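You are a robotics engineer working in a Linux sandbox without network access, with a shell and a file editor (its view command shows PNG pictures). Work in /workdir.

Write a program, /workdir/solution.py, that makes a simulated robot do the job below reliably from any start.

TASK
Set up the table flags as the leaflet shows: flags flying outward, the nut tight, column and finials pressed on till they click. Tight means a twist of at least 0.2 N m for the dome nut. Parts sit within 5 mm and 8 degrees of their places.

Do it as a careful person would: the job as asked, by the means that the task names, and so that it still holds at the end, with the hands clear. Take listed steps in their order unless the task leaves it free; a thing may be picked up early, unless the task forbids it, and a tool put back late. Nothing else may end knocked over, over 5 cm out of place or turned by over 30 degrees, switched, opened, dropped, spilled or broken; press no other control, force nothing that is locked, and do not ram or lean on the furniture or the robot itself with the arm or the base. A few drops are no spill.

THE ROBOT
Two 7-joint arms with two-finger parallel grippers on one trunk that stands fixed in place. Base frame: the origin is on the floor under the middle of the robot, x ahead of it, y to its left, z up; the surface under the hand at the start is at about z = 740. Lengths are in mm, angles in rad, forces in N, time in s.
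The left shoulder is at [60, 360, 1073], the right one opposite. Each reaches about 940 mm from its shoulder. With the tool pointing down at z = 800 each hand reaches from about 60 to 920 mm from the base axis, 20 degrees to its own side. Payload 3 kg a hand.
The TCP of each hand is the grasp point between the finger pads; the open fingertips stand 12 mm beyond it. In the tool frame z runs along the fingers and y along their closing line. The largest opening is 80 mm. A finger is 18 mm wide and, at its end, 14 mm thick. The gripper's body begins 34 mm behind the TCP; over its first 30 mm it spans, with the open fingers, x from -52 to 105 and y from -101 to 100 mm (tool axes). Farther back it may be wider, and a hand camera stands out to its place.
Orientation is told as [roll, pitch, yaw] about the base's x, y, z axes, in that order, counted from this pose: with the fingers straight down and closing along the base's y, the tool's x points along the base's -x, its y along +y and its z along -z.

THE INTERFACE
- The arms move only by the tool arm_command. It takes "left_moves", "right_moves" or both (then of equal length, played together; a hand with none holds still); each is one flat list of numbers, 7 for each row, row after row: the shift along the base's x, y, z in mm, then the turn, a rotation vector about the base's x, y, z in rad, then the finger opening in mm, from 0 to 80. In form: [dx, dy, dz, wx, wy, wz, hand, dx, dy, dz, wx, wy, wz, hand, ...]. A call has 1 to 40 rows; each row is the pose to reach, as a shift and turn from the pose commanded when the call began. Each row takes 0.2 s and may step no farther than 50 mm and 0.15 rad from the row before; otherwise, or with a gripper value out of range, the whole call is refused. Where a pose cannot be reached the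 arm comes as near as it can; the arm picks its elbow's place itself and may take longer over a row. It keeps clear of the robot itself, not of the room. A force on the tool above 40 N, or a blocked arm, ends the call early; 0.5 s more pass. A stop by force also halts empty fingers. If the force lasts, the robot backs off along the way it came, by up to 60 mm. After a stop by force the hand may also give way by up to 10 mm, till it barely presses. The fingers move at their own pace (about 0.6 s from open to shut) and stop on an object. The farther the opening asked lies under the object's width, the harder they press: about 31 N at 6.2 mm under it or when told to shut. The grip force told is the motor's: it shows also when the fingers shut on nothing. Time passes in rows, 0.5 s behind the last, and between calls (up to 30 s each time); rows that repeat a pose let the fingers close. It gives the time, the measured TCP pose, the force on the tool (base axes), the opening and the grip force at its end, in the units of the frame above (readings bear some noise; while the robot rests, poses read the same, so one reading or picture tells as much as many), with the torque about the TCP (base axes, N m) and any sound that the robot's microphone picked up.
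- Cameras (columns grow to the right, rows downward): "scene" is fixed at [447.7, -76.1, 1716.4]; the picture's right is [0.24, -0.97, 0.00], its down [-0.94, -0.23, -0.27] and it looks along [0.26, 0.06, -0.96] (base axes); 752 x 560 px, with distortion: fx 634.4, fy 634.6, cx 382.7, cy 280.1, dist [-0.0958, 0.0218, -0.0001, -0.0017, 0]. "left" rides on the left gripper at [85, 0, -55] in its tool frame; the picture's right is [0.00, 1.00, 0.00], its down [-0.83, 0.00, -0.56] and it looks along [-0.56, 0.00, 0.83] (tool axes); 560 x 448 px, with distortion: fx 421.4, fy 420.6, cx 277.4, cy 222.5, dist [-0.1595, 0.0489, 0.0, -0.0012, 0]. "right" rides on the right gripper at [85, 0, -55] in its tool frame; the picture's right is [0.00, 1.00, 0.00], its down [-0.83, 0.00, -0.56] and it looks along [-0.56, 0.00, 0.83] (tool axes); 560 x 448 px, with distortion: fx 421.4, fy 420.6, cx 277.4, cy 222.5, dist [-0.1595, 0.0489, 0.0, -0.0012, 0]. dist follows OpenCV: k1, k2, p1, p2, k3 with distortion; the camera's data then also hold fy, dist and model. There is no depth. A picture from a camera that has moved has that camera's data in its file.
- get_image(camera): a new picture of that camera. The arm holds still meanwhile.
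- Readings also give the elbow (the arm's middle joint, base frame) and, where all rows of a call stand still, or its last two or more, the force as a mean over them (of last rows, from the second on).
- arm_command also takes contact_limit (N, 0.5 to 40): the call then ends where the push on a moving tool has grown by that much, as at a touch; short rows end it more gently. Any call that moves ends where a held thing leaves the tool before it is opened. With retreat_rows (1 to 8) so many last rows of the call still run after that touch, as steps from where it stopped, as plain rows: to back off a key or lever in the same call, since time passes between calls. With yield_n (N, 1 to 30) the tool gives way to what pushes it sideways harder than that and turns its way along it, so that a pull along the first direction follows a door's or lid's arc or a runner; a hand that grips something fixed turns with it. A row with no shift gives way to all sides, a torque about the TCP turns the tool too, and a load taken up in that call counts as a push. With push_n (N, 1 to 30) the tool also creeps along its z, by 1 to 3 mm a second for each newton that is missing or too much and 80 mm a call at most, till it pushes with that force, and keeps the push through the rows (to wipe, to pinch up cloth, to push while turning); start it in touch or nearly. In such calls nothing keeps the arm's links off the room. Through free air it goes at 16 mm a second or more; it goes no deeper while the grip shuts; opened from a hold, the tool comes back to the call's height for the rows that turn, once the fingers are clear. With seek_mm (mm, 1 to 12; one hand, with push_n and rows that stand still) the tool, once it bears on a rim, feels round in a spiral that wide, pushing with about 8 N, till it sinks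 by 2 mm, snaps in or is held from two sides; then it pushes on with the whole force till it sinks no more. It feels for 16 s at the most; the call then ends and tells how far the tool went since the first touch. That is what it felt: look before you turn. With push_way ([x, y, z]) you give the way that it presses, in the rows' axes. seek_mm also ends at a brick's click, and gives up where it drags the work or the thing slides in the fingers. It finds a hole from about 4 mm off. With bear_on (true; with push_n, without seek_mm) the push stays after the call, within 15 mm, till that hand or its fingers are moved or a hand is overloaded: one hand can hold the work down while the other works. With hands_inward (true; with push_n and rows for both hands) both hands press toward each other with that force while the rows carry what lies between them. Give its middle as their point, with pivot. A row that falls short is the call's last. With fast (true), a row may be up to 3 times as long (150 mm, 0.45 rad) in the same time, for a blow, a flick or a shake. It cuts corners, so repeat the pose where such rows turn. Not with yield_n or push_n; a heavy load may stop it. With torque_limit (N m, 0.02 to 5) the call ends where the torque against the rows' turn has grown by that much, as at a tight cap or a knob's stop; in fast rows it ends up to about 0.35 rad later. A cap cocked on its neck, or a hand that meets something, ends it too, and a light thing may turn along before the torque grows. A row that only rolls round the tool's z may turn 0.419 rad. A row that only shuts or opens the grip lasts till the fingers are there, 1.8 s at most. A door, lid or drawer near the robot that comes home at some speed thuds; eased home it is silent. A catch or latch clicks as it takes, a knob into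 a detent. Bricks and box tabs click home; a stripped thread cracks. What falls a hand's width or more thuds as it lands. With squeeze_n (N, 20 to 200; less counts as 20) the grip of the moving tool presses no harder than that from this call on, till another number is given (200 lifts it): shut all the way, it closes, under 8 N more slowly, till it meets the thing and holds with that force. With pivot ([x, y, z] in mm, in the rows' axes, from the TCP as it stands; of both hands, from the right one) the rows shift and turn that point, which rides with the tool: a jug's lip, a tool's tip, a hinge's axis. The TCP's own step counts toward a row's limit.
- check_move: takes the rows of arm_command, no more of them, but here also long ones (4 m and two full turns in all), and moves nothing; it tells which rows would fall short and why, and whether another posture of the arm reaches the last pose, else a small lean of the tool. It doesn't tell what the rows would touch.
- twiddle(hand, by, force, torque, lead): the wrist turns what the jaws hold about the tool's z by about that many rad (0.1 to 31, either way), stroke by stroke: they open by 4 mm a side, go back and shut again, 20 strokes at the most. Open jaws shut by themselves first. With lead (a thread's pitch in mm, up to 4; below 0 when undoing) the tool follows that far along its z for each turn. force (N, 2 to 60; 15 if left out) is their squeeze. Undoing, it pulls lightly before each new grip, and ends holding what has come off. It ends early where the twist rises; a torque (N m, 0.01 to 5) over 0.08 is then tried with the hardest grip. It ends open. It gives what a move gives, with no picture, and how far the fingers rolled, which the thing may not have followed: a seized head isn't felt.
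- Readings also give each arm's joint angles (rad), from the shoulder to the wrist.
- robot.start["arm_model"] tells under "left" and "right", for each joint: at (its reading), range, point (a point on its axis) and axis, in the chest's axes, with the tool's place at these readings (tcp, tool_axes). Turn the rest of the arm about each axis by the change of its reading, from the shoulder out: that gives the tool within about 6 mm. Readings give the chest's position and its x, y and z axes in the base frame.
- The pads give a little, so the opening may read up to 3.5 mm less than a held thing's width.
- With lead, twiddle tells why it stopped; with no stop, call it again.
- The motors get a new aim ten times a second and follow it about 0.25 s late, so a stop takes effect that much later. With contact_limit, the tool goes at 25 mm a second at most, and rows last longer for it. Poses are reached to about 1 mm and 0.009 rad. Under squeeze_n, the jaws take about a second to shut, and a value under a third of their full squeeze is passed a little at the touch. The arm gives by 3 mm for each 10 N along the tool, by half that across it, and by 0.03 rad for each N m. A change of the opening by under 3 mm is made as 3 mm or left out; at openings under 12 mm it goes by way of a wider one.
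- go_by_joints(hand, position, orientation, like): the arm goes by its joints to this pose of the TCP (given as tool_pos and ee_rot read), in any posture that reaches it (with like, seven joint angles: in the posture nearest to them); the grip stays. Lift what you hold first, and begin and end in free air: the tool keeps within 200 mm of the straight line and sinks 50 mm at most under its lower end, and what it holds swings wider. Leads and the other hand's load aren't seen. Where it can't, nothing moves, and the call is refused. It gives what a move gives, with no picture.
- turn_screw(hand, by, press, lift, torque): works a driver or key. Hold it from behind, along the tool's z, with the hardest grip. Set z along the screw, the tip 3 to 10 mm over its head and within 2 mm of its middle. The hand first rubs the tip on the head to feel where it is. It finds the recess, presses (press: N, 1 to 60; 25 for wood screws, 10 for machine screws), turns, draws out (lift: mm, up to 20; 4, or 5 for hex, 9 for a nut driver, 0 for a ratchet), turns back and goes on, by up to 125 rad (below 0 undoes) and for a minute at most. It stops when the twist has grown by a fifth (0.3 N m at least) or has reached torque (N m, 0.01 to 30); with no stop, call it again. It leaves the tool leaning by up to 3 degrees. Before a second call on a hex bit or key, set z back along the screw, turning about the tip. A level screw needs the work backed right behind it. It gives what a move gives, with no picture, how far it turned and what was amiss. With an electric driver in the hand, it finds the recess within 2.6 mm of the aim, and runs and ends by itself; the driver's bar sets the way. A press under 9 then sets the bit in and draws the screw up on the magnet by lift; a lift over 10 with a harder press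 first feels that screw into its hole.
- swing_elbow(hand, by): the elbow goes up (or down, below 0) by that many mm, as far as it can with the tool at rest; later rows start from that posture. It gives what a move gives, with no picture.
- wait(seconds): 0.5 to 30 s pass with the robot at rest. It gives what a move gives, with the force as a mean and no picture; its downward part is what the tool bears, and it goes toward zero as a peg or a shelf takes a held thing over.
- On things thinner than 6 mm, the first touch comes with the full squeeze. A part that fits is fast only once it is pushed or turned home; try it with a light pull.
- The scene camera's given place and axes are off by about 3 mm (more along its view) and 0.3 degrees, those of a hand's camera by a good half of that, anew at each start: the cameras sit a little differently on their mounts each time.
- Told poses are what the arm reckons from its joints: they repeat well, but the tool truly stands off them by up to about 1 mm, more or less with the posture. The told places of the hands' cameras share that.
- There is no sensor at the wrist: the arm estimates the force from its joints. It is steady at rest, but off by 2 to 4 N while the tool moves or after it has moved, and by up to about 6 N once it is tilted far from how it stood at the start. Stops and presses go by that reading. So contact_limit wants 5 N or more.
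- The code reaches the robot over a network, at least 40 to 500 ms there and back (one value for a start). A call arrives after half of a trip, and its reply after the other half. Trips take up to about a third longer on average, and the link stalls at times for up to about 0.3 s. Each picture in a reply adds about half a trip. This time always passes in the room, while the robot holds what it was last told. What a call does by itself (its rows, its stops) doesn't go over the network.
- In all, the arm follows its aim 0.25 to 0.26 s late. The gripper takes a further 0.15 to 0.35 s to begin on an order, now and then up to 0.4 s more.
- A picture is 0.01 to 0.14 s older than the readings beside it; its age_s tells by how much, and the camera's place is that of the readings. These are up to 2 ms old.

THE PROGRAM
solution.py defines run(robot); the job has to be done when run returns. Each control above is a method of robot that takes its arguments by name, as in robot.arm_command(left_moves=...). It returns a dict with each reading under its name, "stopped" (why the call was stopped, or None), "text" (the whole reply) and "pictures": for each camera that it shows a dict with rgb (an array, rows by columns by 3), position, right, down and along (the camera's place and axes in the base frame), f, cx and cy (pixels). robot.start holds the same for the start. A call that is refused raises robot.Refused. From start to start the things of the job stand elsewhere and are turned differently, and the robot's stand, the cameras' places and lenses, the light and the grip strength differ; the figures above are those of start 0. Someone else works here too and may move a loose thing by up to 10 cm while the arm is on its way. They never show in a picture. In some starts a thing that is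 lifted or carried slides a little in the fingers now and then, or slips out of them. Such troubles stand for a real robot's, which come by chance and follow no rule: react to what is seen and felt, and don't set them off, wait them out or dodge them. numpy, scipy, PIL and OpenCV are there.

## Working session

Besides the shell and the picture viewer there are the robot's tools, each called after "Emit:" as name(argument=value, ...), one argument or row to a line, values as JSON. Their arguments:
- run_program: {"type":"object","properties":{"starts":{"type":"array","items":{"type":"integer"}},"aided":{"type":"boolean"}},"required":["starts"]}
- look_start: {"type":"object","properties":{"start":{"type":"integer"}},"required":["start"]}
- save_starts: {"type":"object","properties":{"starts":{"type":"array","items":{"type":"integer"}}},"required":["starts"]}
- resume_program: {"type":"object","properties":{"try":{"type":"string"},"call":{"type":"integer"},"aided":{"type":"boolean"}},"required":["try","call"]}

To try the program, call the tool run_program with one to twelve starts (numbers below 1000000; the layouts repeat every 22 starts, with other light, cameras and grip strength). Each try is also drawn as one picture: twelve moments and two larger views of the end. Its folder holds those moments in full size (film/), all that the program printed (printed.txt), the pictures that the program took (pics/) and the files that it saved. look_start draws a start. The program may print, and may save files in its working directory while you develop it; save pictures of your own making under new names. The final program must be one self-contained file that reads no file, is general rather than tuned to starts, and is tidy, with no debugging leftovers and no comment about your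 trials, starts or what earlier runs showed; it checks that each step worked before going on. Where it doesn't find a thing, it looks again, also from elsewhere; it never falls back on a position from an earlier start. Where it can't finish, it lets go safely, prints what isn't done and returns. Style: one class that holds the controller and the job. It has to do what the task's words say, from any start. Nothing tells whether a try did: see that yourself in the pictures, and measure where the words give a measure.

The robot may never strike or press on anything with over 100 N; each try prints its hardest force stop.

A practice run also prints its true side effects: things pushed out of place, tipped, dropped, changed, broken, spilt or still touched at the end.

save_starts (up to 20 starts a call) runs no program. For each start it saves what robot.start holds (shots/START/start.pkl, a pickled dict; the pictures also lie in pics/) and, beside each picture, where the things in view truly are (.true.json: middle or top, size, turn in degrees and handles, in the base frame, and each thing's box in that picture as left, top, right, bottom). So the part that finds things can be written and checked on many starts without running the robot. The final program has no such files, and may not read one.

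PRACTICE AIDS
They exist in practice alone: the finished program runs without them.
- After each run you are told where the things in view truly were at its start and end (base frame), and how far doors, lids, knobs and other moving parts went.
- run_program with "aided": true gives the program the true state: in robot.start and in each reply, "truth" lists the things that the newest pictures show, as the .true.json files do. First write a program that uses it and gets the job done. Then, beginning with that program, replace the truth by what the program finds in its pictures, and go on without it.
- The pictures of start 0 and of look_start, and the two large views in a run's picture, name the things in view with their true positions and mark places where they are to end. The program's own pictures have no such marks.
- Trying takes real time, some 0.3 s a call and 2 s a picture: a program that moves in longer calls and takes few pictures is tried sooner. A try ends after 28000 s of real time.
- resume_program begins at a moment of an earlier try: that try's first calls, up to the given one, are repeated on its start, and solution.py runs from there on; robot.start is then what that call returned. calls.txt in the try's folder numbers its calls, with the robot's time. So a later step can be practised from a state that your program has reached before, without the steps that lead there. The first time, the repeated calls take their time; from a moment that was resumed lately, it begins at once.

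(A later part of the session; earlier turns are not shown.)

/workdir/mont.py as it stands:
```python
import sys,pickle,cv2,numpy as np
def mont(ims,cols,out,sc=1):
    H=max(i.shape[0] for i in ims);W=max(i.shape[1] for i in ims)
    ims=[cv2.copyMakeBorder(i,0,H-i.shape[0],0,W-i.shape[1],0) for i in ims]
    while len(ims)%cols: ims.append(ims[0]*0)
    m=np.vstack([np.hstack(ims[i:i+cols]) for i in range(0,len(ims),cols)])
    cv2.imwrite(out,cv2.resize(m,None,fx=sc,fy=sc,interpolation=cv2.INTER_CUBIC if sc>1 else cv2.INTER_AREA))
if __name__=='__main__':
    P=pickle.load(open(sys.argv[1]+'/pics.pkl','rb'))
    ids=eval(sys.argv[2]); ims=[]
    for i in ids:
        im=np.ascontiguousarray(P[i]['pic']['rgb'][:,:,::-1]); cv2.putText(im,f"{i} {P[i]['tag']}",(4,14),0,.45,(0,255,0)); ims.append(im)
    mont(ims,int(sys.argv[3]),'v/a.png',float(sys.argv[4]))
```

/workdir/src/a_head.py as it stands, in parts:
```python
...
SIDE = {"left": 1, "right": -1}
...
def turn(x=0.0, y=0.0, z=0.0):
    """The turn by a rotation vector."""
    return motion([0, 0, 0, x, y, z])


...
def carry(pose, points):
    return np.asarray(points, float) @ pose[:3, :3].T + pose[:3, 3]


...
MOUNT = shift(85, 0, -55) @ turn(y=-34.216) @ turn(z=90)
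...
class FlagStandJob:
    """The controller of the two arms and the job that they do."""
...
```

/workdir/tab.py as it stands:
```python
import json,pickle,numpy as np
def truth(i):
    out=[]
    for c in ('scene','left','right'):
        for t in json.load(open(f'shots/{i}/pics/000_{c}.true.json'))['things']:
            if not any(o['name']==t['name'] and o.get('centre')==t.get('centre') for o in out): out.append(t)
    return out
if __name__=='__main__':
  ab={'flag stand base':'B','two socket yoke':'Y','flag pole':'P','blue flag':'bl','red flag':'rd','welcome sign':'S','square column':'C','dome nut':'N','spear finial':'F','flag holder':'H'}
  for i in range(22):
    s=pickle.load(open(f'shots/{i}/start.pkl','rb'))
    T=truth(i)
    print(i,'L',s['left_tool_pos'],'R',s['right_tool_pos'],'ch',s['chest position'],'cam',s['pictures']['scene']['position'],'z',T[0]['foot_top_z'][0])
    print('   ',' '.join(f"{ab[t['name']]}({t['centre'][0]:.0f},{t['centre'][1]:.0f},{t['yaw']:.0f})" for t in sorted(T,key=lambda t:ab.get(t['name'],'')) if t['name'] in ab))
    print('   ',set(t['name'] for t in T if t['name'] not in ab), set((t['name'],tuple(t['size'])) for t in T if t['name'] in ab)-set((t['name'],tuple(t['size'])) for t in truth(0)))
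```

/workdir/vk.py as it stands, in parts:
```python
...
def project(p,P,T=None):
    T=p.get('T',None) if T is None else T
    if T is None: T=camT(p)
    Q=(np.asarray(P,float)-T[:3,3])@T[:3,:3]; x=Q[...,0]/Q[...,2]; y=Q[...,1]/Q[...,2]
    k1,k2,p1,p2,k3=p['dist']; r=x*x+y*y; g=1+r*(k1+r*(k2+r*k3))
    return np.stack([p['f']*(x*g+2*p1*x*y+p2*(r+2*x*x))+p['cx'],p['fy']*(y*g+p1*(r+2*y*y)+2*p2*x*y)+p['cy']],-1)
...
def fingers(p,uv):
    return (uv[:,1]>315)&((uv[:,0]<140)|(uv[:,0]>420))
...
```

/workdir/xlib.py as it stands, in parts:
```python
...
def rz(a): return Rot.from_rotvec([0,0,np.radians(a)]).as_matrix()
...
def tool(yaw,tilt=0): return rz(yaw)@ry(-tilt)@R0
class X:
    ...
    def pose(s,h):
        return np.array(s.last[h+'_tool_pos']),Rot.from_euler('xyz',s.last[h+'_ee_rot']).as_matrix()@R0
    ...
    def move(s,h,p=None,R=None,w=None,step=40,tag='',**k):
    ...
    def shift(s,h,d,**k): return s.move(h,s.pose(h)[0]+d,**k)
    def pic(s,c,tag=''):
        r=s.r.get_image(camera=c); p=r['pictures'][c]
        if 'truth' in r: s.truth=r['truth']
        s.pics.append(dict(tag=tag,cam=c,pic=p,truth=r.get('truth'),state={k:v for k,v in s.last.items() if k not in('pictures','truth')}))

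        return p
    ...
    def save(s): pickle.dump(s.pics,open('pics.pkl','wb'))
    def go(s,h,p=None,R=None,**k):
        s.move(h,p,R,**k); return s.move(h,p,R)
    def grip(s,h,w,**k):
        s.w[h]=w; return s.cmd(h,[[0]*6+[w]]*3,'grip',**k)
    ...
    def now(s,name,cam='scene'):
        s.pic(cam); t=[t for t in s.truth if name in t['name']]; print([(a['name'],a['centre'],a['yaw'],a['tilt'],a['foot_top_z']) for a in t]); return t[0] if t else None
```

View /workdir/start0/pics/000_scene.png

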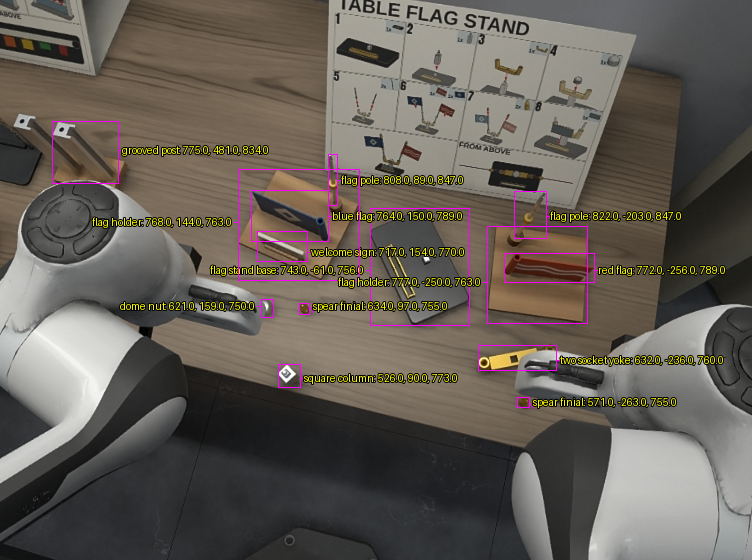

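```bash
cd /workdir && python3 tab.py | awk 'NR%3!=0' | cut -c1-330; cat shots/0/pics/000_scene.true.json | head -c 1500; python3 mont.py runs/013_start22 "[0,1,2,3,4,5,6,7,8]" 3 0.7
```

```text
0 L [550.6, 181.8, 1015.5] R [548.8, -281.0, 1073.0] ch [0.1, -0.3, 1073.0] cam [ 447.7  -76.1 1716.4] z 740.0
    B(743,-61,-142) C(526,90,148) F(634,97,-100) F(571,-263,167) H(768,144,-101) H(777,-250,-85) N(621,159,22) P(808,89,-101) P(822,-203,-85) S(717,154,-101) Y(632,-236,-66) bl(764,150,79) rd(772,-256,-85)
1 L [543.4, 285.3, 1080.9] R [520.7, -226.8, 1087.8] ch [0.3, 0.0, 1073.0] cam [ 531.5 -116.2 1741. ] z 740.0
    B(746,-20,102) C(545,179,-52) F(560,49,-106) F(569,-17,-89) H(684,229,-105) H(741,-256,-96) N(616,77,-18) P(720,171,-105) P(794,-219,-96) S(634,242,-105) Y(580,-274,100) bl(680,235,75) rd(735,-261,-96)
2 L [654.8, 223.1, 1110.3] R [485.5, -234.9, 1054.7] ch [0.1, 0.0, 1073.0] cam [ 539.   -87.1 1811.7] z 740.0
    B(774,-84,19) C(606,106,114) F(581,-41,-129) F(584,-173,-164) H(768,137,-51) H(765,-307,-110) N(635,-332,-26) P(836,132,-51) P(826,-284,-110) S(727,104,-51) Y(622,-8,-95) bl(761,138,129) rd(759,-310,-110)
3 L [493.5, 384.8, 1042.1] R [421.5, -573.0, 1084.3] ch [0.0, 0.0, 1073.0] cam [ 460.4 1046.7 1710.9] z 740.0
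    B(818,112,-21) C(621,205,-58) F(675,188,-56) F(614,161,-168) H(755,372,-57) N(610,88,108) P(822,359,-57) P(782,-36,-81) S(711,344,-57) Y(913,305,-103) bl(748,374,123) rd(736,-91,-81)
4 L [626.2, 310.3, 1065.7] R [631.6, -224.7, 1052.8] ch [-0.0, 0.2, 1073.1] cam [ 440.9  -91.7 1739.1] z 740.0
    B(796,68,-169) C(580,231,140) F(609,93,85) F(515,58,119) H(727,305,-61) H(768,-128,-118) N(591,-89,91) P(793,287,-61) P(831,-113,-118) S(682,280,-61) Y(610,-1,92) bl(721,307,119) rd(761,-130,-118)
5 L [546.6, 256.1, 1089.5] R [604.8, -288.8, 1050.2] ch [-0.2, 0.1, 1072.9] cam [ 518.5  -11.2 1759.7] z 740.0
    B(776,-31,-180) C(893,91,139) F(899,149,69) F(541,-108,7) H(759,-261,-77) H(746,190,-87) N(603,-136,81) P(798,145,-87) P(797,-208,-77) S(694,187,-87) Y(590,121,112) bl(741,194,93) rd(755,-267,-77)
6 L [567.1, 389.3, 1032.5] R [638.3, -183.8, 1077.6] ch [0.1, 0.1, 1073.1] cam [ 506.2   83.5 1728.1] z 740.0
    B(756,25,-98) C(545,246,83) F(596,119,41) F(585,239,-171) H(641,-175,-104) H(747,263,-108) N(594,186,-64) P(779,203,-108) P(699,-145,-104) S(698,279,-108) Y(613,41,-44) bl(744,269,72) rd(635,-178,-104)
7 L [609.1, 301.1, 1041.8] R [582.0, -209.0, 1042.0] ch [0.2, 0.0, 1073.1] cam [ 451.7   18.9 1727. ] z 740.0
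    B(727,16,-90) C(669,379,56) F(584,151,6) F(634,-254,-140) H(725,262,-97) H(788,-199,-73) N(825,45,99) P(769,209,-97) P(823,-144,-73) S(674,268,-97) Y(587,58,-30) bl(721,267,83) rd(785,-205,-73)
8 L [521.7, 276.5, 1092.4] R [468.5, -227.2, 1047.7] ch [0.0, -0.0, 1072.9] cam [ 428.7   56.9 1779.1] z 740.0
    B(739,-9,163) C(826,105,125) F(570,121,75) F(644,-118,49) H(693,-247,-52) H(762,224,-102) N(540,7,148) P(801,168,-102) P(706,-183,-52) S(711,235,-102) Y(599,182,-13) bl(758,230,78) rd(692,-254,-52)
9 L [637.8, 195.9, 1047.3] R [464.5, -242.1, 1083.4] ch [-0.1, 0.0, 1073.0] cam [ 562.9  -77.5 1761.6] z 740.0
    B(815,-4,-172) C(614,-119,-94) F(639,51,141) F(646,-234,-101) H(753,198,-84) N(599,-59,8) P(806,156,-84) P(796,-177,-65) S(701,193,-84) Y(676,-46,96) bl(747,202,96) rd(767,-243,-65)
10 L [524.3, 411.4, 1061.0] R [567.7, -172.6, 1098.3] ch [-0.0, -0.0, 1073.1] cam [ 547.5  218.6 1759.3] z 740.0
    B(783,95,-55) C(608,345,-141) F(559,34,-23) F(625,64,85) H(735,-126,-65) H(762,305,-110) N(637,155,128) P(792,244,-110) P(761,-66,-65) S(714,323,-110) Y(578,-57,-94) bl(759,311,70) rd(732,-132,-65)
11 L [529.4, 269.4, 1009.5] R [492.2, -159.0, 1090.6] ch [0.3, -0.1, 1073.0] cam [ 579.8  774.4 1345.3] z 740.0
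    B(738,18,-90) C(555,199,-69) F(576,-78,176) F(823,86,102) H(677,268,-77) H(765,-170,-90) N(646,94,-90) P(736,233,-77) P(814,-127,-90) S(627,257,-77) Y(575,101,92) bl(671,272,103) rd(760,-174,-90)
12 L [480.2, 223.9, 1024.0] R [539.5, -209.4, 1058.6] ch [-0.2, -0.2, 1073.1] cam [ 459.   -69.5 1713.4] z 740.0
    B(767,-35,30) C(615,111,-152) F(643,15,178) F(655,-186,15) H(767,-282,-73) H(761,183,-99) N(833,-155,101) P(802,128,-99) P(802,-226,-73) S(710,192,-99) Y(592,-105,160) bl(757,189,81) rd(764,-288,-73)
13 L [504.2, 298.0, 1017.8] R [559.9, -238.8, 1048.0] ch [-0.0, -0.2, 1073.1] cam [ 565.2  132.7 1741.2] z 740.0
    B(746,42,112) C(604,333,-26) F(639,239,-85) F(618,-274,-174) H(753,271,-100) H(767,-167,-90) N(862,135,-55) P(794,216,-100) P(816,-124,-90) S(702,279,-100) Y(566,126,-66) bl(749,276,80) rd(762,-171,-90)
14 L [534.3, 183.6, 1079.9] R [570.8, -242.2, 1054.8] ch [-0.1, -0.1, 1072.9] cam [ 455.3  170.3 1736.5] z 740.0
    B(738,-10,-90) C(884,10,-92) F(666,90,-90) F(819,23,-14) H(742,-234,-94) H(783,217,-111) N(596,-274,-102) P(812,155,-111) P(794,-195,-94) S(734,236,-111) Y(589,23,-80) bl(780,224,69) rd(736,-238,-94)
15 L [503.7, 133.0, 1051.5] R [568.5, -342.6, 1082.9] ch [0.1, -0.1, 1073.2] cam [ 237.1 -114.  2042.7] z 740.0
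    B(741,-51,-97) C(800,-180,-15) F(568,-108,67) F(591,-28,4) H(649,-289,-81) H(700,183,-62) N(598,-175,-85) P(765,164,-62) P(691,-239,-81) S(654,159,-62) Y(555,164,85) bl(693,185,118) rd(644,-295,-81)
16 L [550.9, 218.9, 1108.9] R [579.7, -203.7, 1018.8] ch [0.1, 0.0, 1072.8] cam [ 477.2  167.2 1836.2] z 740.0
    B(765,42,-26) C(546,110,75) F(742,387,-32) F(863,-143,-46) H(729,-167,-85) H(770,259,-72) N(559,-270,-89) P(832,230,-72) P(774,-120,-85) S(721,243,-72) Y(601,162,103) bl(764,262,108) rd(724,-172,-85)
17 L [507.6, 187.2, 1061.2] R [474.8, -288.5, 1072.2] ch [0.2, -0.1, 1072.9] cam [ 488.    13.6 1792.1] z 740.0
    B(735,-72,166) C(762,46,-151) F(841,32,28) F(578,-178,46) H(754,166,-75) H(776,-301,-108) N(555,-272,-9) P(814,133,-75) P(836,-276,-108) S(704,152,-75) Y(551,94,-65) bl(748,169,105) rd(770,-304,-108)
18 L [488.3, 240.2, 1013.0] R [554.3, -191.0, 1099.5] ch [-0.0, 0.1, 1072.9] cam [ 4.1520e+02 -9.0000e-01  1.7658e+03] z 740.0
    B(730,26,-99) C(597,-241,-116) F(885,31,134) F(640,73,-20) H(746,238,-76) H(719,-184,-83) N(583,88,-145) P(806,204,-76) P(763,-136,-83) S(696,225,-76) Y(592,186,122) bl(740,241,104) rd(715,-189,-83)
19 L [533.8, 217.6, 1068.5] R [608.2, -261.0, 1113.3] ch [0.2, 0.1, 1072.9] cam [ 441.5  -60.5 1725.7] z 740.0
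    B(776,-6,132) C(561,277,-103) F(631,209,112) F(599,4,-126) H(745,210,-107) H(738,-232,-104) N(577,94,109) P(778,150,-107) P(797,-203,-104) S(696,225,-107) Y(576,-118,-156) bl(742,216,73) rd(732,-235,-104)
20 L [494.5, 235.3, 1044.0] R [519.8, -273.9, 1060.6] ch [-0.1, -0.2, 1073.0] cam [ 451.1   46.5 1786.5] z 740.0
    B(723,-62,141) C(591,-277,68) F(897,-60,12) F(553,24,53) H(716,183,-97) H(823,-269,-71) N(545,-214,106) P(759,130,-97) P(856,-212,-71) S(664,189,-97) Y(560,122,-142) bl(712,188,83) rd(820,-275,-71)
21 L [492.4, 208.2, 1066.1] R [573.4, -145.5, 1091.8] ch [-0.1, -0.0, 1073.1] cam [ 537.6  191.2 1771.1] z 740.0
    B(706,55,-91) C(544,-29,99) F(535,98,161) F(530,-104,26) H(641,-183,-99) H(655,273,-117) N(852,20,118) P(678,209,-117) P(697,-149,-99) S(609,297,-117) Y(833,133,-60) bl(653,280,63) rd(636,-187,-99)
{"time_s": 0.0, "things": [{"name": "flag stand base", "centre": [743.0, -61.0, 756.0], "size": [170.0, 100.0, 32.0], "yaw": -142.0, "tilt": 0, "foot_top_z": [740.0, 772.0], "box": [370, 208, 469, 325]}, {"name": "two socket yoke", "centre": [632.0, -236.0, 760.0], "size": [120.0, 20.0, 41.0], "yaw": -66.0, "tilt": 0, "foot_top_z": [740.0, 781.0], "box": [478, 345, 556, 370]}, {"name": "flag pole", "centre": [808.0, 89.0, 847.0], "size": [13.0, 13.0, 190.0], "yaw": -101.0, "tilt": 2, "foot_top_z": [752.0, 942.0], "box": [328, 154, 337, 205]}, {"name": "blue flag", "centre": [764.0, 150.0, 789.0], "size": [122.0, 12.0, 75.0], "yaw": 79.0, "tilt": 0, "foot_top_z": [752.0, 827.0], "box": [251, 190, 328, 241]}, {"name": "flag pole", "centre": [822.0, -203.0, 847.0], "size": [13.0, 13.0, 190.0], "yaw": -85.0, "tilt": 2, "foot_top_z": [752.0, 942.0], "box": [514, 191, 546, 238]}, {"name": "red flag", "centre": [772.0, -256.0, 789.0], "size": [122.0, 12.0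, 75.0], "yaw": -85.0, "tilt": 0, "foot_top_z": [752.0, 827.0], "box": [504, 253, 594, 282]}, {"name": "welcome sign", "centre": [717.0, 154.0, 770.0], "size": [80.0, 6.0, 36.0], "yaw": -101.0, "tilt": 0, "foot_top_z": [752.0, 788.0], "box": [257, 231, 307, 261]}, {"name": "square column", "centre": [526.0, 90.0, 773.0], "size": [20.0, 20.0, 66.0], "yaw": 148.0, "tilt": 0, "foot_top_z": [740.0, 806.0], "box": [278, 364, 300, 387]}, {"name": "dome nut", "centre": [621.0, 159.0, 750.0], "size": [26.0, 26.0, 20.0], "yaw": 22.0, "tilt":
```

View /workdir/v/a.png

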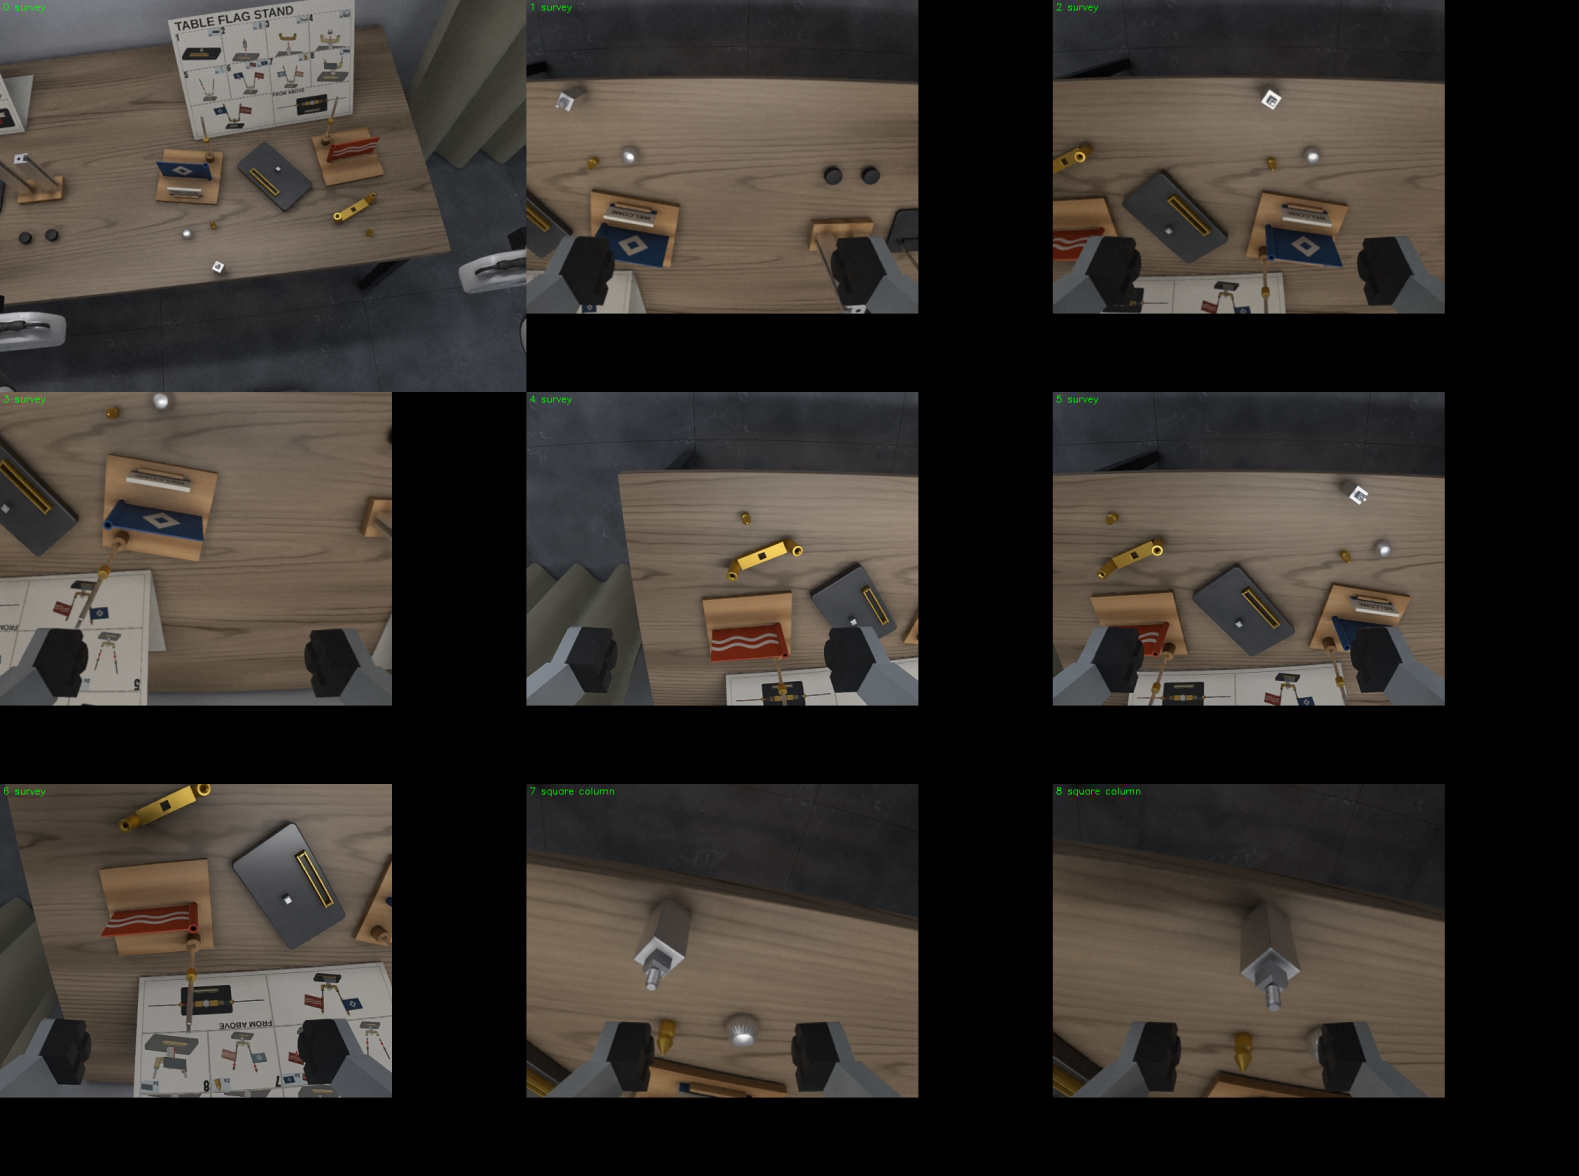

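```bash
cd /workdir && cat > dev_base.py <<'EOF'
def run(robot):
    x=X(robot); L,R='left','right'
    try:
        for h,s in((L,1),(R,-1)):
            x.move(h,[*x.pose(h)[0][:2],1090]); x.move(h,[380,360*s,1090])
        h=R
        for stage in range(2):
            x.move(h,[640,-20,1000],tool(0),w=40)
            b=x.now('flag stand base',h)
            y0=(b['yaw']+45)%90-45
            peg=lambda b:np.array(b['centre'])+rz(b['yaw'])@[0,12,0]
            x.move(h,[*peg(b)[:2],1000],tool(y0))
            x.go(h,[*peg(b)[:2],830],tool(y0))
            b=x.now('flag stand base',h); y0=(b['yaw']+45)%90-45
            x.go(h,[*peg(b)[:2],800],tool(y0))
            x.move(h,[*peg(b)[:2],772],tool(y0),contact_limit=8,tag='down')
            x.grip(h,0); x.pic(h,'grip')
            x.shift(h,[0,0,7],step=2,tag='lift'); x.now('flag stand base',h)
            x.move(h,[725,-15,779],tool(y0+84),tag='turn'); x.now('flag stand base',h)
            x.shift(h,[0,0,-7],step=2,tag='lower')
            x.grip(h,40); x.shift(h,[0,0,230]); x.now('flag stand base',h)
        x.move(h,[380,-360,1090],tool(0))
    finally: x.save()
EOF
cat xlib.py dev_base.py > solution.py
```

```text
(no output)
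```

Emit:
run_program(
  starts=[1],
  aided=true,
)

```text
start 1: the program ran to its end; ended at 74 s after 43 calls; force stops 0; side effects: none; picture: runs/014_start1/film.png
truly, at the start (base frame, mm): flag stand base middle [746.0, -20.0, 756.0], turned 102.0 degrees; two socket yoke middle [580.0, -274.0, 760.0], turned 100.0 degrees; flag pole middle [720.0, 171.0, 847.0], turned -105.0 degrees; blue flag middle [680.0, 235.0, 789.0], turned 75.0 degrees; flag pole middle [794.0, -219.0, 847.0], turned -96.0 degrees; red flag middle [735.0, -261.0, 789.0], turned -96.0 degrees; welcome sign middle [634.0, 242.0, 770.0], turned -105.0 degrees; square column middle [545.0, 179.0, 773.0], turned -52.0 degrees; dome nut middle [616.0, 77.0, 750.0], turned -18.0 degrees; spear finial middle [560.0, 49.0, 755.0], turned -106.0 degrees; spear finial middle [569.0, -17.0, 755.0], turned -89.0 degrees; flag holder middle [684.0, 229.0, 763.0], turned -105.0 degrees; flag holder middle [741.0, -256.0, 763.0], turned -96.0 degrees; grooved post middle [775.0, 531.0, 834.0], turned -90.0 degrees; thumb nut middle [655.0, 530.0, 748.0], turned 180.0 degrees
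truly, at the end (base frame, mm): flag stand base middle [713.0, -14.0, 756.0], turned -90.0 degrees; two socket yoke middle [580.0, -274.0, 760.0], turned 100.0 degrees; flag pole middle [720.0, 171.0, 847.0], turned -105.0 degrees; blue flag middle [680.0, 235.0, 789.0], turned 75.0 degrees; flag pole middle [794.0, -219.0, 847.0], turned -96.0 degrees; red flag middle [735.0, -261.0, 789.0], turned -96.0 degrees; welcome sign middle [634.0, 242.0, 770.0], turned -105.0 degrees; square column middle [545.0, 179.0, 773.0], turned -52.0 degrees; dome nut middle [616.0, 77.0, 750.0], turned -18.0 degrees; spear finial middle [560.0, 49.0, 755.0], turned -106.0 degrees; spear finial middle [569.0, -17.0, 755.0], turned -89.0 degrees
[('flag stand base', [746.0, -20.0, 756.0], 102.0, 0, [740.0, 772.0])]
[('flag stand base', [746.0, -20.0, 756.0], 102.0, 0, [740.0, 772.0])]
down t 21.5 right [734.4, -22.2, 771.8] [-0.003, 0.0, 0.209] F [0.2, 0.2, 0.0] M [0.07, -0.02, 0.29] w 40.1 0.1 STOP 
grip t 23.1 right [734.4, -22.4, 771.9] [0.0, 0.002, 0.211] F [0.3, -1.2, 0.0] M [-0.09, 0.29, 0.26] w 9.9 42.7 STOP 
lift t 25.5 right [734.3, -22.6, 776.7] [0.002, 0.005, 0.209] F [0.2, 0.5, -8.5] M [0.06, 0.12, -0.15] w 9.9 43.7 STOP 
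[('flag stand base', [746.0, -20.0, 761.0], 102.0, 0, [744.0, 777.0])]
turn t 30.6 right [724.8, -14.3, 781.3] [0.002, -0.005, 1.679] F [0.5, -1.4, -8.4] M [0.19, -0.01, 0.12] w 9.9 43.0 STOP 
[('flag stand base', [723.0, -3.0, 766.0], -174.0, 0, [749.0, 782.0])]
lower t 33.0 right [725.4, -15.0, 774.4] [0.003, -0.005, 1.677] F [0.0, -1.7, -7.8] M [0.11, 0.04, 0.2] w 9.9 42.8 STOP 
grip t 34.6 right [725.4, -14.9, 774.5] [0.002, -0.005, 1.677] F [0.9, -1.1, -1.0] M [0.15, -0.09, 0.11] w 39.9 0.1 STOP 
[('flag stand base', [724.0, -3.0, 756.0], -174.0, 0, [740.0, 772.0])]
[('flag stand base', [724.0, -3.0, 756.0], -174.0, 0, [740.0, 772.0])]
[('flag stand base', [724.0, -3.0, 756.0], -174.0, 0, [740.0, 772.0])]
down t 52.4 right [725.1, -15.3, 771.5] [-0.004, 0.007, 0.103] F [-0.9, 0.4, -0.1] M [0.17, -0.1, 0.2] w 39.9 0.0 STOP 
grip t 54.2 right [725.0, -15.3, 771.2] [-0.004, 0.007, 0.105] F [-1.5, 0.1, 0.6] M [0.05, 0.11, 0.28] w 9.9 43.6 STOP 
lift t 56.6 right [724.9, -15.4, 775.5] [-0.007, 0.007, 0.103] F [-1.0, -0.1, -7.5] M [-0.09, -0.17, 0.02] w 9.9 43.1 STOP 
[('flag stand base', [723.0, -3.0, 760.0], -174.0, 0, [744.0, 776.0])]
turn t 61.4 right [725.8, -14.9, 781.3] [0.004, -0.005, 1.575] F [0.9, -0.2, -7.8] M [-0.07, -0.1, 0.11] w 9.9 43.4 STOP 
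[('flag stand base', [713.0, -15.0, 766.0], -90.0, 1, [749.0, 783.0])]
lower t 63.8 right [725.9, -15.1, 774.4] [0.004, -0.005, 1.572] F [1.1, -0.3, -8.2] M [0.13, 0.1, 0.2] w 9.9 42.3 STOP 
grip t 65.7 right [725.3, -14.5, 774.9] [0.004, -0.005, 1.572] F [0.5, -1.5, -0.9] M [0.25, 0.0, -0.02] w 39.9 0.0 STOP 
[('flag stand base', [713.0, -14.0, 756.0], -90.0, 0, [740.0, 772.0])]
```

```bash
cd /workdir && cat > devlib.py <<'EOF'
# development only: true poses from the aids
def true_poses(truth):
    out = {}
    names = {'flag stand base': ('base', (0, 0, 16)), 'two socket yoke': ('yoke', (0, 0, 20.3)), 'flag pole': ('pole', (0, 0, 95)),
             'blue flag': ('left flag', (55, 0, 37.5)), 'red flag': ('right flag', (55, 0, 37.5)), 'welcome sign': ('sign', (0, 0, 18)),
             'square column': ('column', (0, 0, 33)), 'dome nut': ('nut', (0, 0, 10)), 'spear finial': ('finial', (0, 0, 15.3)),
             'flag holder': ('holder', (0, 0, 23.3))}
    seen = set()
    for t in truth or []:
        if t['name'] in names and (t['name'], tuple(t['centre'])) not in seen:
            seen.add((t['name'], tuple(t['centre'])))
            n, c = names[t['name']]
            out.setdefault(n, []).append(shift(*t['centre']) @ turn(z=t['yaw']) @ inv(shift(*c)))
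    return out
def true_of(tp, name, near=None):
    c = tp.get(name) or tp.get(name.split()[-1]) or []
    if not c: return None
    if near is not None: return min(c, key=lambda p: norm(p[:3, 3] - near[:3, 3]))
    return max(c, key=lambda p: p[1, 3] * SIDE.get(name.split()[0], 1))
EOF
cat > t6.py <<'EOF'
import pickle,glob
exec(open('src/a_head.py').read()+open('src/b_shapes.py').read()+open('devlib.py').read())
import vk
print(MOUNT.round(4))
job=FlagStandJob(Record(start={}))
print({n:len(t.points) for n,t in job.things.items()})
import matplotlib; matplotlib.use('Agg'); import matplotlib.pyplot as plt
EOF
python3 t6.py; python3 -c "
import pickle
P=pickle.load(open('/workdir/runs/013_start22/pics.pkl','rb'))
print({k:(v if k!='rgb' else v.shape) for k,v in P[1]['pic'].items()}); print(P[1]['state'])
s=pickle.load(open('/workdir/shots/0/start.pkl','rb')); print(s['arm_model'])"
```

```text
[[  0.      -0.8269  -0.5623  85.    ]
 [  1.       0.       0.       0.    ]
 [  0.      -0.5623   0.8269 -55.    ]
 [  0.       0.       0.       1.    ]]
{'base': 1291, 'column': 694, 'yoke': 1362, 'nut': 577, 'sign': 570, 'leaflet': 2152, 'left finial': 342, 'left pole': 335, 'left flag': 939, 'left holder': 1782, 'right finial': 342, 'right pole': 335, 'right flag': 939, 'right holder': 1242}
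{'position': array([ 434.6,  299.8, 1158.9]), 'right': array([-2.2e-03,  1.0e+00, -1.0e-04]), 'down': array([0.9111, 0.002 , 0.4121]), 'along': array([ 4.121e-01,  8.000e-04, -9.111e-01]), 'f': 421.4, 'cx': 277.4, 'cy': 222.5, 'fy': 420.6, 'dist': array([-0.1595,  0.0489,  0.    , -0.0012,  0.    ]), 'model': 'radial', 'age_s': 0.036, 'rgb': (448, 560, 3)}
{'stopped': None, 'text': "time: 11.0\nleft_tool_pos: [509.6, 299.6, 1090.4]\nleft_ee_rot: [0.0, 0.173, 0.002]\nleft_force: [-2.5, 0.7, -0.1]\nleft_moment: [-0.12, -0.16, 0.02]\nleft_width: 80.0\nleft_gripper_force: 0.0\nleft_joint angles: [0.108, -0.194, 0.016, 2.206, 0.024, 1.302, 0.117]\nleft_elbow: [80.0, 357.1, 1399.0]\nright_tool_pos: [380.1, -360.0, 1089.8]\nright_ee_rot: [0.0, 0.0, 0.0]\nright_force: [-1.1, 0.4, 0.6]\nright_moment: [-0.06, -0.37, 0.12]\nright_width: 80.0\nright_gripper_force: 0.0\nright_joint angles: [0.028, -0.752, -0.024, 2.697, -0.019, 1.196, 0.017]\nright_elbow: [-96.0, -366.2, 1360.0]\nleft joints allow a turn about the tool's z of: [3.84, -1.92]\nchest position: [-0.0, -0.1, 1073.1]\nchest axes: [[1.0, -0.0001, 0.0], [0.0001, 1.0, 0.0], [0.0, 0.0, 1.0]]", 'time': 11.0, 'left_tool_pos': [509.6, 299.6, 1090.4], 'left_ee_rot': [0.0, 0.173, 0.002], 'left_force': [-2.5, 0.7, -0.1], 'left_moment': [-0.12, -0.16, 0.02], 'left_width': 80.0, 'left_gripper_force': 0.0, 'left_joint angles': [0.108, -0.194, 0.016, 2.206, 0.024, 1.302, 0.117], 'left_elbow': [80.0, 357.1, 1399.0], 'right_tool_pos': [380.1, -360.0, 1089.8], 'right_ee_rot': [0.0, 0.0, 0.0], 'right_force': [-1.1, 0.4, 0.6], 'right_moment': [-0.06, -0.37, 0.12], 'right_width': 80.0, 'right_gripper_force': 0.0, 'right_joint angles': [0.028, -0.752, -0.024, 2.697, -0.019, 1.196, 0.017], 'right_elbow': [-96.0, -366.2, 1360.0], "left joints allow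 a turn about the tool's z of": [3.84, -1.92], 'chest position': [-0.0, -0.1, 1073.1], 'chest axes': [[1.0, -0.0001, 0.0], [0.0001, 1.0, 0.0], [0.0, 0.0, 1.0]]}
{'left': {'at': [0.26005, -0.01187, 0.08744, 2.23524, 0.0014, 0.91839, 0.34627], 'range': [[-2.86234, 2.86234], [-1.72788, 1.72788], [-2.86234, 2.86234], [0.10472, 3.03687], [-2.86234, 2.86234], [-0.57596, 3.12414], [-3.64774, 2.07694]], 'point': [[60.0, 360.0, 0.0], [60.0, 360.0, 0.0], [56.4, 361.0, 316.0], [134.0, 332.9, 316.9], [468.0, 212.1, 149.3], [468.0, 212.1, 149.3], [550.7, 182.2, 42.2]], 'axis': [[0.0, 0.0, -1.0], [0.2571, 0.9664, 0.0], [0.0114, -0.003, -0.9999], [0.3406, 0.9402, 0.001], [-0.7471, 0.27, 0.6074], [0.3398, 0.9405, 0.0], [0.0003, -0.0001, 1.0]], 'slides': [False, False, False, False, False, False, False], 'tcp': [550.6, 182.2, -57.8], 'tool_axes': [[-1.0, 0.0004, 0.0003], [0.0004, 1.0, 0.0001], [-0.0003, 0.0001, -1.0]]}, 'right': {'at': [0.0747, -0.15621, 0.08255, 2.24327, 0.01449, 1.05331, 0.14853], 'range': [[-2.86234, 2.86234], [-1.72788, 1.72788], [-2.86234, 2.86234], [0.10472, 3.03687], [-2.86234, 2.86234], [-0.57596, 3.12414], [-3.64774, 2.07694]], 'point': [[60.0, -360.0, 0.0], [60.0, -360.0, 0.0], [11.0, -363.7, 312.1], [91.4, -350.8, 324.9], [461.7, -294.0, 207.0], [461.7, -294.0, 207.0], [548.8, -280.9, 100.0]], 'axis': [[0.0, 0.0, 1.0], [-0.0747, 0.9972, 0.0], [-0.1552, -0.0116, 0.9878], [-0.1557, 0.9877, -0.0128], [0.8598, 0.1291, -0.494], [-0.1486, 0.9889, -0.0002], [0.0008, -0.0001, -1.0]], 'slides': [False, False, False, False, False, False, False], 'tcp': [548.9, -280.9, 0.0], 'tool_axes': [[-1.0, -0.0006, -0.0008], [-0.0006, 1.0, -0.0001], [0.0008, -0.0001, -1.0]]}}Traceback (most recent call last):
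  File "/workdir/t6.py", line 7, in <module>
    import matplotlib; matplotlib.use('Agg'); import matplotlib.pyplot as plt
    ^^^^^^^^^^^^^^^^^
ModuleNotFoundError: No module named 'matplotlib'
```

```bash
cd /workdir && cat > t6.py <<'EOF'
import pickle,glob
exec(open('src/a_head.py').read()+open('src/b_shapes.py').read()+open('devlib.py').read())
import vk
np.set_printoptions(precision=2,suppress=True,linewidth=200)
job=FlagStandJob(Record(start={}))
S={}
for d in sorted(glob.glob('runs/013*')):
    P=pickle.load(open(d+'/pics.pkl','rb'))[:7]
    tp=true_poses(sum([p['truth'] for p in P],[]))
    for cam in ('scene','left','right'):
        pics=[p['pic'] for p in P if p['cam']==cam]
        G=np.mgrid[520:880:8,-330:400:8,740:741].reshape(3,-1).T
        def samp(p,G):
            uv=np.round(vk.project(p,G)).astype(int); h,w=p['rgb'].shape[:2]; k=(uv>0).all(1)&(uv<[w,h]).all(1)
            if cam!='scene': k&=~vk.fingers(p,uv)
            return cv2.GaussianBlur(p['rgb'].astype(np.float32),(0,0),1)[uv[k,1],uv[k,0]]+4
        t=np.concatenate([samp(p,G) for p in pics]); med=np.median(t,0); print(d,cam,med)
        S.setdefault('table',[]).append(t/med)
        for n,th in job.things.items():
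            T=true_of(tp,n)
            if T is None: continue
            for i,(s,sk) in enumerate(zip(th.solids,th.skins)):
                for p in pics:
                    S.setdefault((n if 'flag' in n else th.kind)+str(i),[]).append(samp(p,carry(T,s.middle+.5*(sk-s.middle)))/med)
for k,v in S.items():
    v=np.log(np.concatenate(v)); f=np.c_[v.mean(1),v[:,0]-v[:,1],v[:,1]-v[:,2]]
    print(k.ljust(12),*[np.percentile(f[:,j],[5,25,50,75,95]) for j in range(3)])
EOF
python3 t6.py
```

```text
runs/013_start22 scene [110.66  96.8   82.86]
runs/013_start22 left [111.98  96.48  81.01]
runs/013_start22 right [112.4   96.75  81.37]
runs/013_start25 scene [89.97 78.64 69.51]
runs/013_start25 left [114.29  99.38  87.52]
runs/013_start25 right [105.9   93.69  82.71]
runs/013_start27 scene [90.92 85.59 78.73]
runs/013_start27 left [94.15 87.28 76.74]
runs/013_start27 right [115.77 103.45  87.14]
runs/013_start29 scene [117.15 107.13  98.64]
runs/013_start29 left [124.72 112.94  99.91]
runs/013_start29 right [135.09 123.88 109.04]
runs/013_start33 scene [117.82 102.    89.81]
runs/013_start33 left [121.51 107.65  94.87]
runs/013_start33 right [106.81  88.06  73.91]
runs/013_start36 scene [94.   86.28 80.67]
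runs/013_start36 left [93.83 85.44 77.83]
runs/013_start36 right [79.28 71.67 64.91]
table        [-0.8  -0.19 -0.    0.11  0.26] [-0.16 -0.03 -0.01  0.    0.12] [-0.21 -0.05 -0.02  0.    0.19]
base0        [-1.08 -0.59 -0.43 -0.26 -0.04] [-0.18 -0.16 -0.15 -0.12  0.11] [-0.23 -0.21 -0.2  -0.15  0.75]
base1        [-0.68 -0.29  0.18  0.45  0.8 ] [-0.18 -0.16 -0.15 -0.14 -0.12] [-0.23 -0.2  -0.19 -0.18 -0.14]
base2        [-1.54 -1.02 -0.58 -0.23  0.07] [-0.1  -0.01  0.04  0.1   0.19] [-0.1   0.22  0.44  0.7   1.14]
column0      [-0.28 -0.11 -0.01  0.4   0.8 ] [-0.15 -0.13 -0.06 -0.02 -0.  ] [-0.2  -0.16 -0.08 -0.03 -0.01]
column1      [-0.06  0.18  0.29  0.4   0.77] [-0.17 -0.15 -0.14 -0.13 -0.1 ] [-0.22 -0.19 -0.18 -0.17 -0.13]
column2      [0.   0.28 0.39 0.51 0.75] [-0.16 -0.14 -0.13 -0.12 -0.07] [-0.19 -0.17 -0.16 -0.14 -0.09]
yoke0        [-0.84 -0.07  0.25  0.6   0.72] [-0.13 -0.    0.04  0.06  0.14] [0.2  0.42 0.58 0.64 0.81]
yoke1        [-1.35 -1.05 -0.74 -0.39  0.55] [-0.07  0.03  0.09  0.18  0.24] [-0.    0.27  0.56  0.89  1.23]
yoke2        [-0.84 -0.62 -0.49 -0.19  0.29] [-0.    0.09  0.18  0.21  0.24] [0.23 0.59 0.84 0.96 1.17]
yoke3        [-1.21 -0.6  -0.45 -0.03  0.41] [-0.01  0.08  0.18  0.21  0.32] [0.4  0.59 0.83 0.98 1.26]
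nut0         [-0.15  0.13  0.45  0.71  0.9 ] [-0.16 -0.14 -0.13 -0.11 -0.06] [-0.19 -0.18 -0.16 -0.14 -0.08]
nut1         [-0.01  0.36  0.57  0.77  0.93] [-0.16 -0.15 -0.14 -0.13 -0.09] [-0.2  -0.18 -0.17 -0.15 -0.12]
sign0        [-0.49 -0.3  -0.15  0.18  0.57] [-0.12 -0.08 -0.06 -0.04  0.02] [-0.13 -0.08 -0.05 -0.04  0.02]
finial0      [-0.69 -0.55 -0.44 -0.29 -0.05] [0.03 0.09 0.12 0.15 0.18] [0.11 0.6  0.71 0.78 0.87]
finial1      [-0.67 -0.51 -0.39 -0.26 -0.09] [0.03 0.08 0.12 0.15 0.18] [0.16 0.44 0.63 0.74 0.82]
pole0        [-0.62 -0.25 -0.15 -0.07  0.12] [-0.02  0.02  0.06  0.09  0.23] [-0.05  0.03  0.1   0.3   0.85]
pole1        [-0.26 -0.06  0.04  0.24  0.56] [-0.13 -0.1  -0.06 -0.02  0.  ] [-0.15 -0.12 -0.08 -0.02 -0.  ]
pole2        [-0.71 -0.41 -0.2  -0.05  0.18] [0.03 0.05 0.07 0.15 0.26] [0.13 0.44 0.54 0.68 0.94]
left flag0   [-1.15 -1.01 -0.88 -0.79 -0.26] [-0.65 -0.52 -0.41 -0.27 -0.02] [-0.59 -0.55 -0.5  -0.43 -0.07]
left flag1   [-1.11 -0.88 -0.5  -0.15  0.06] [-0.56 -0.3  -0.13 -0.07 -0.04] [-0.55 -0.44 -0.21 -0.11 -0.07]
holder0      [-1.22 -0.79 -0.28 -0.08  0.15] [-0.43 -0.06  0.09  0.15  0.82] [-0.51 -0.09  0.09  0.17  0.4 ]
holder1      [-1.16 -0.85 -0.39 -0.16  0.01] [-0.55  0.1   0.13  0.23  0.87] [-0.55  0.13  0.17  0.29  0.47]
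holder2      [-1.19 -1.05 -0.94 -0.85 -0.45] [-0.53 -0.36  0.22  0.79  0.86] [-0.55 -0.48  0.08  0.35  0.42]
holder3      [-0.55 -0.31 -0.16 -0.05  0.09] [0.01 0.05 0.07 0.09 0.15] [-0.01  0.05  0.09  0.13  0.24]
holder4      [-0.51 -0.32 -0.2   0.03  0.62] [-0.11 -0.07 -0.05 -0.03  0.03] [-0.12 -0.07 -0.05 -0.03  0.03]
right flag0  [-1.09 -0.97 -0.87 -0.74 -0.44] [0.37 0.66 0.76 0.82 0.88] [0.13 0.26 0.33 0.37 0.43]
right flag1  [-1.04 -0.77 -0.47 -0.19  0.09] [0.01 0.17 0.33 0.64 0.86] [-0.09 -0.04  0.05  0.25  0.47]
```

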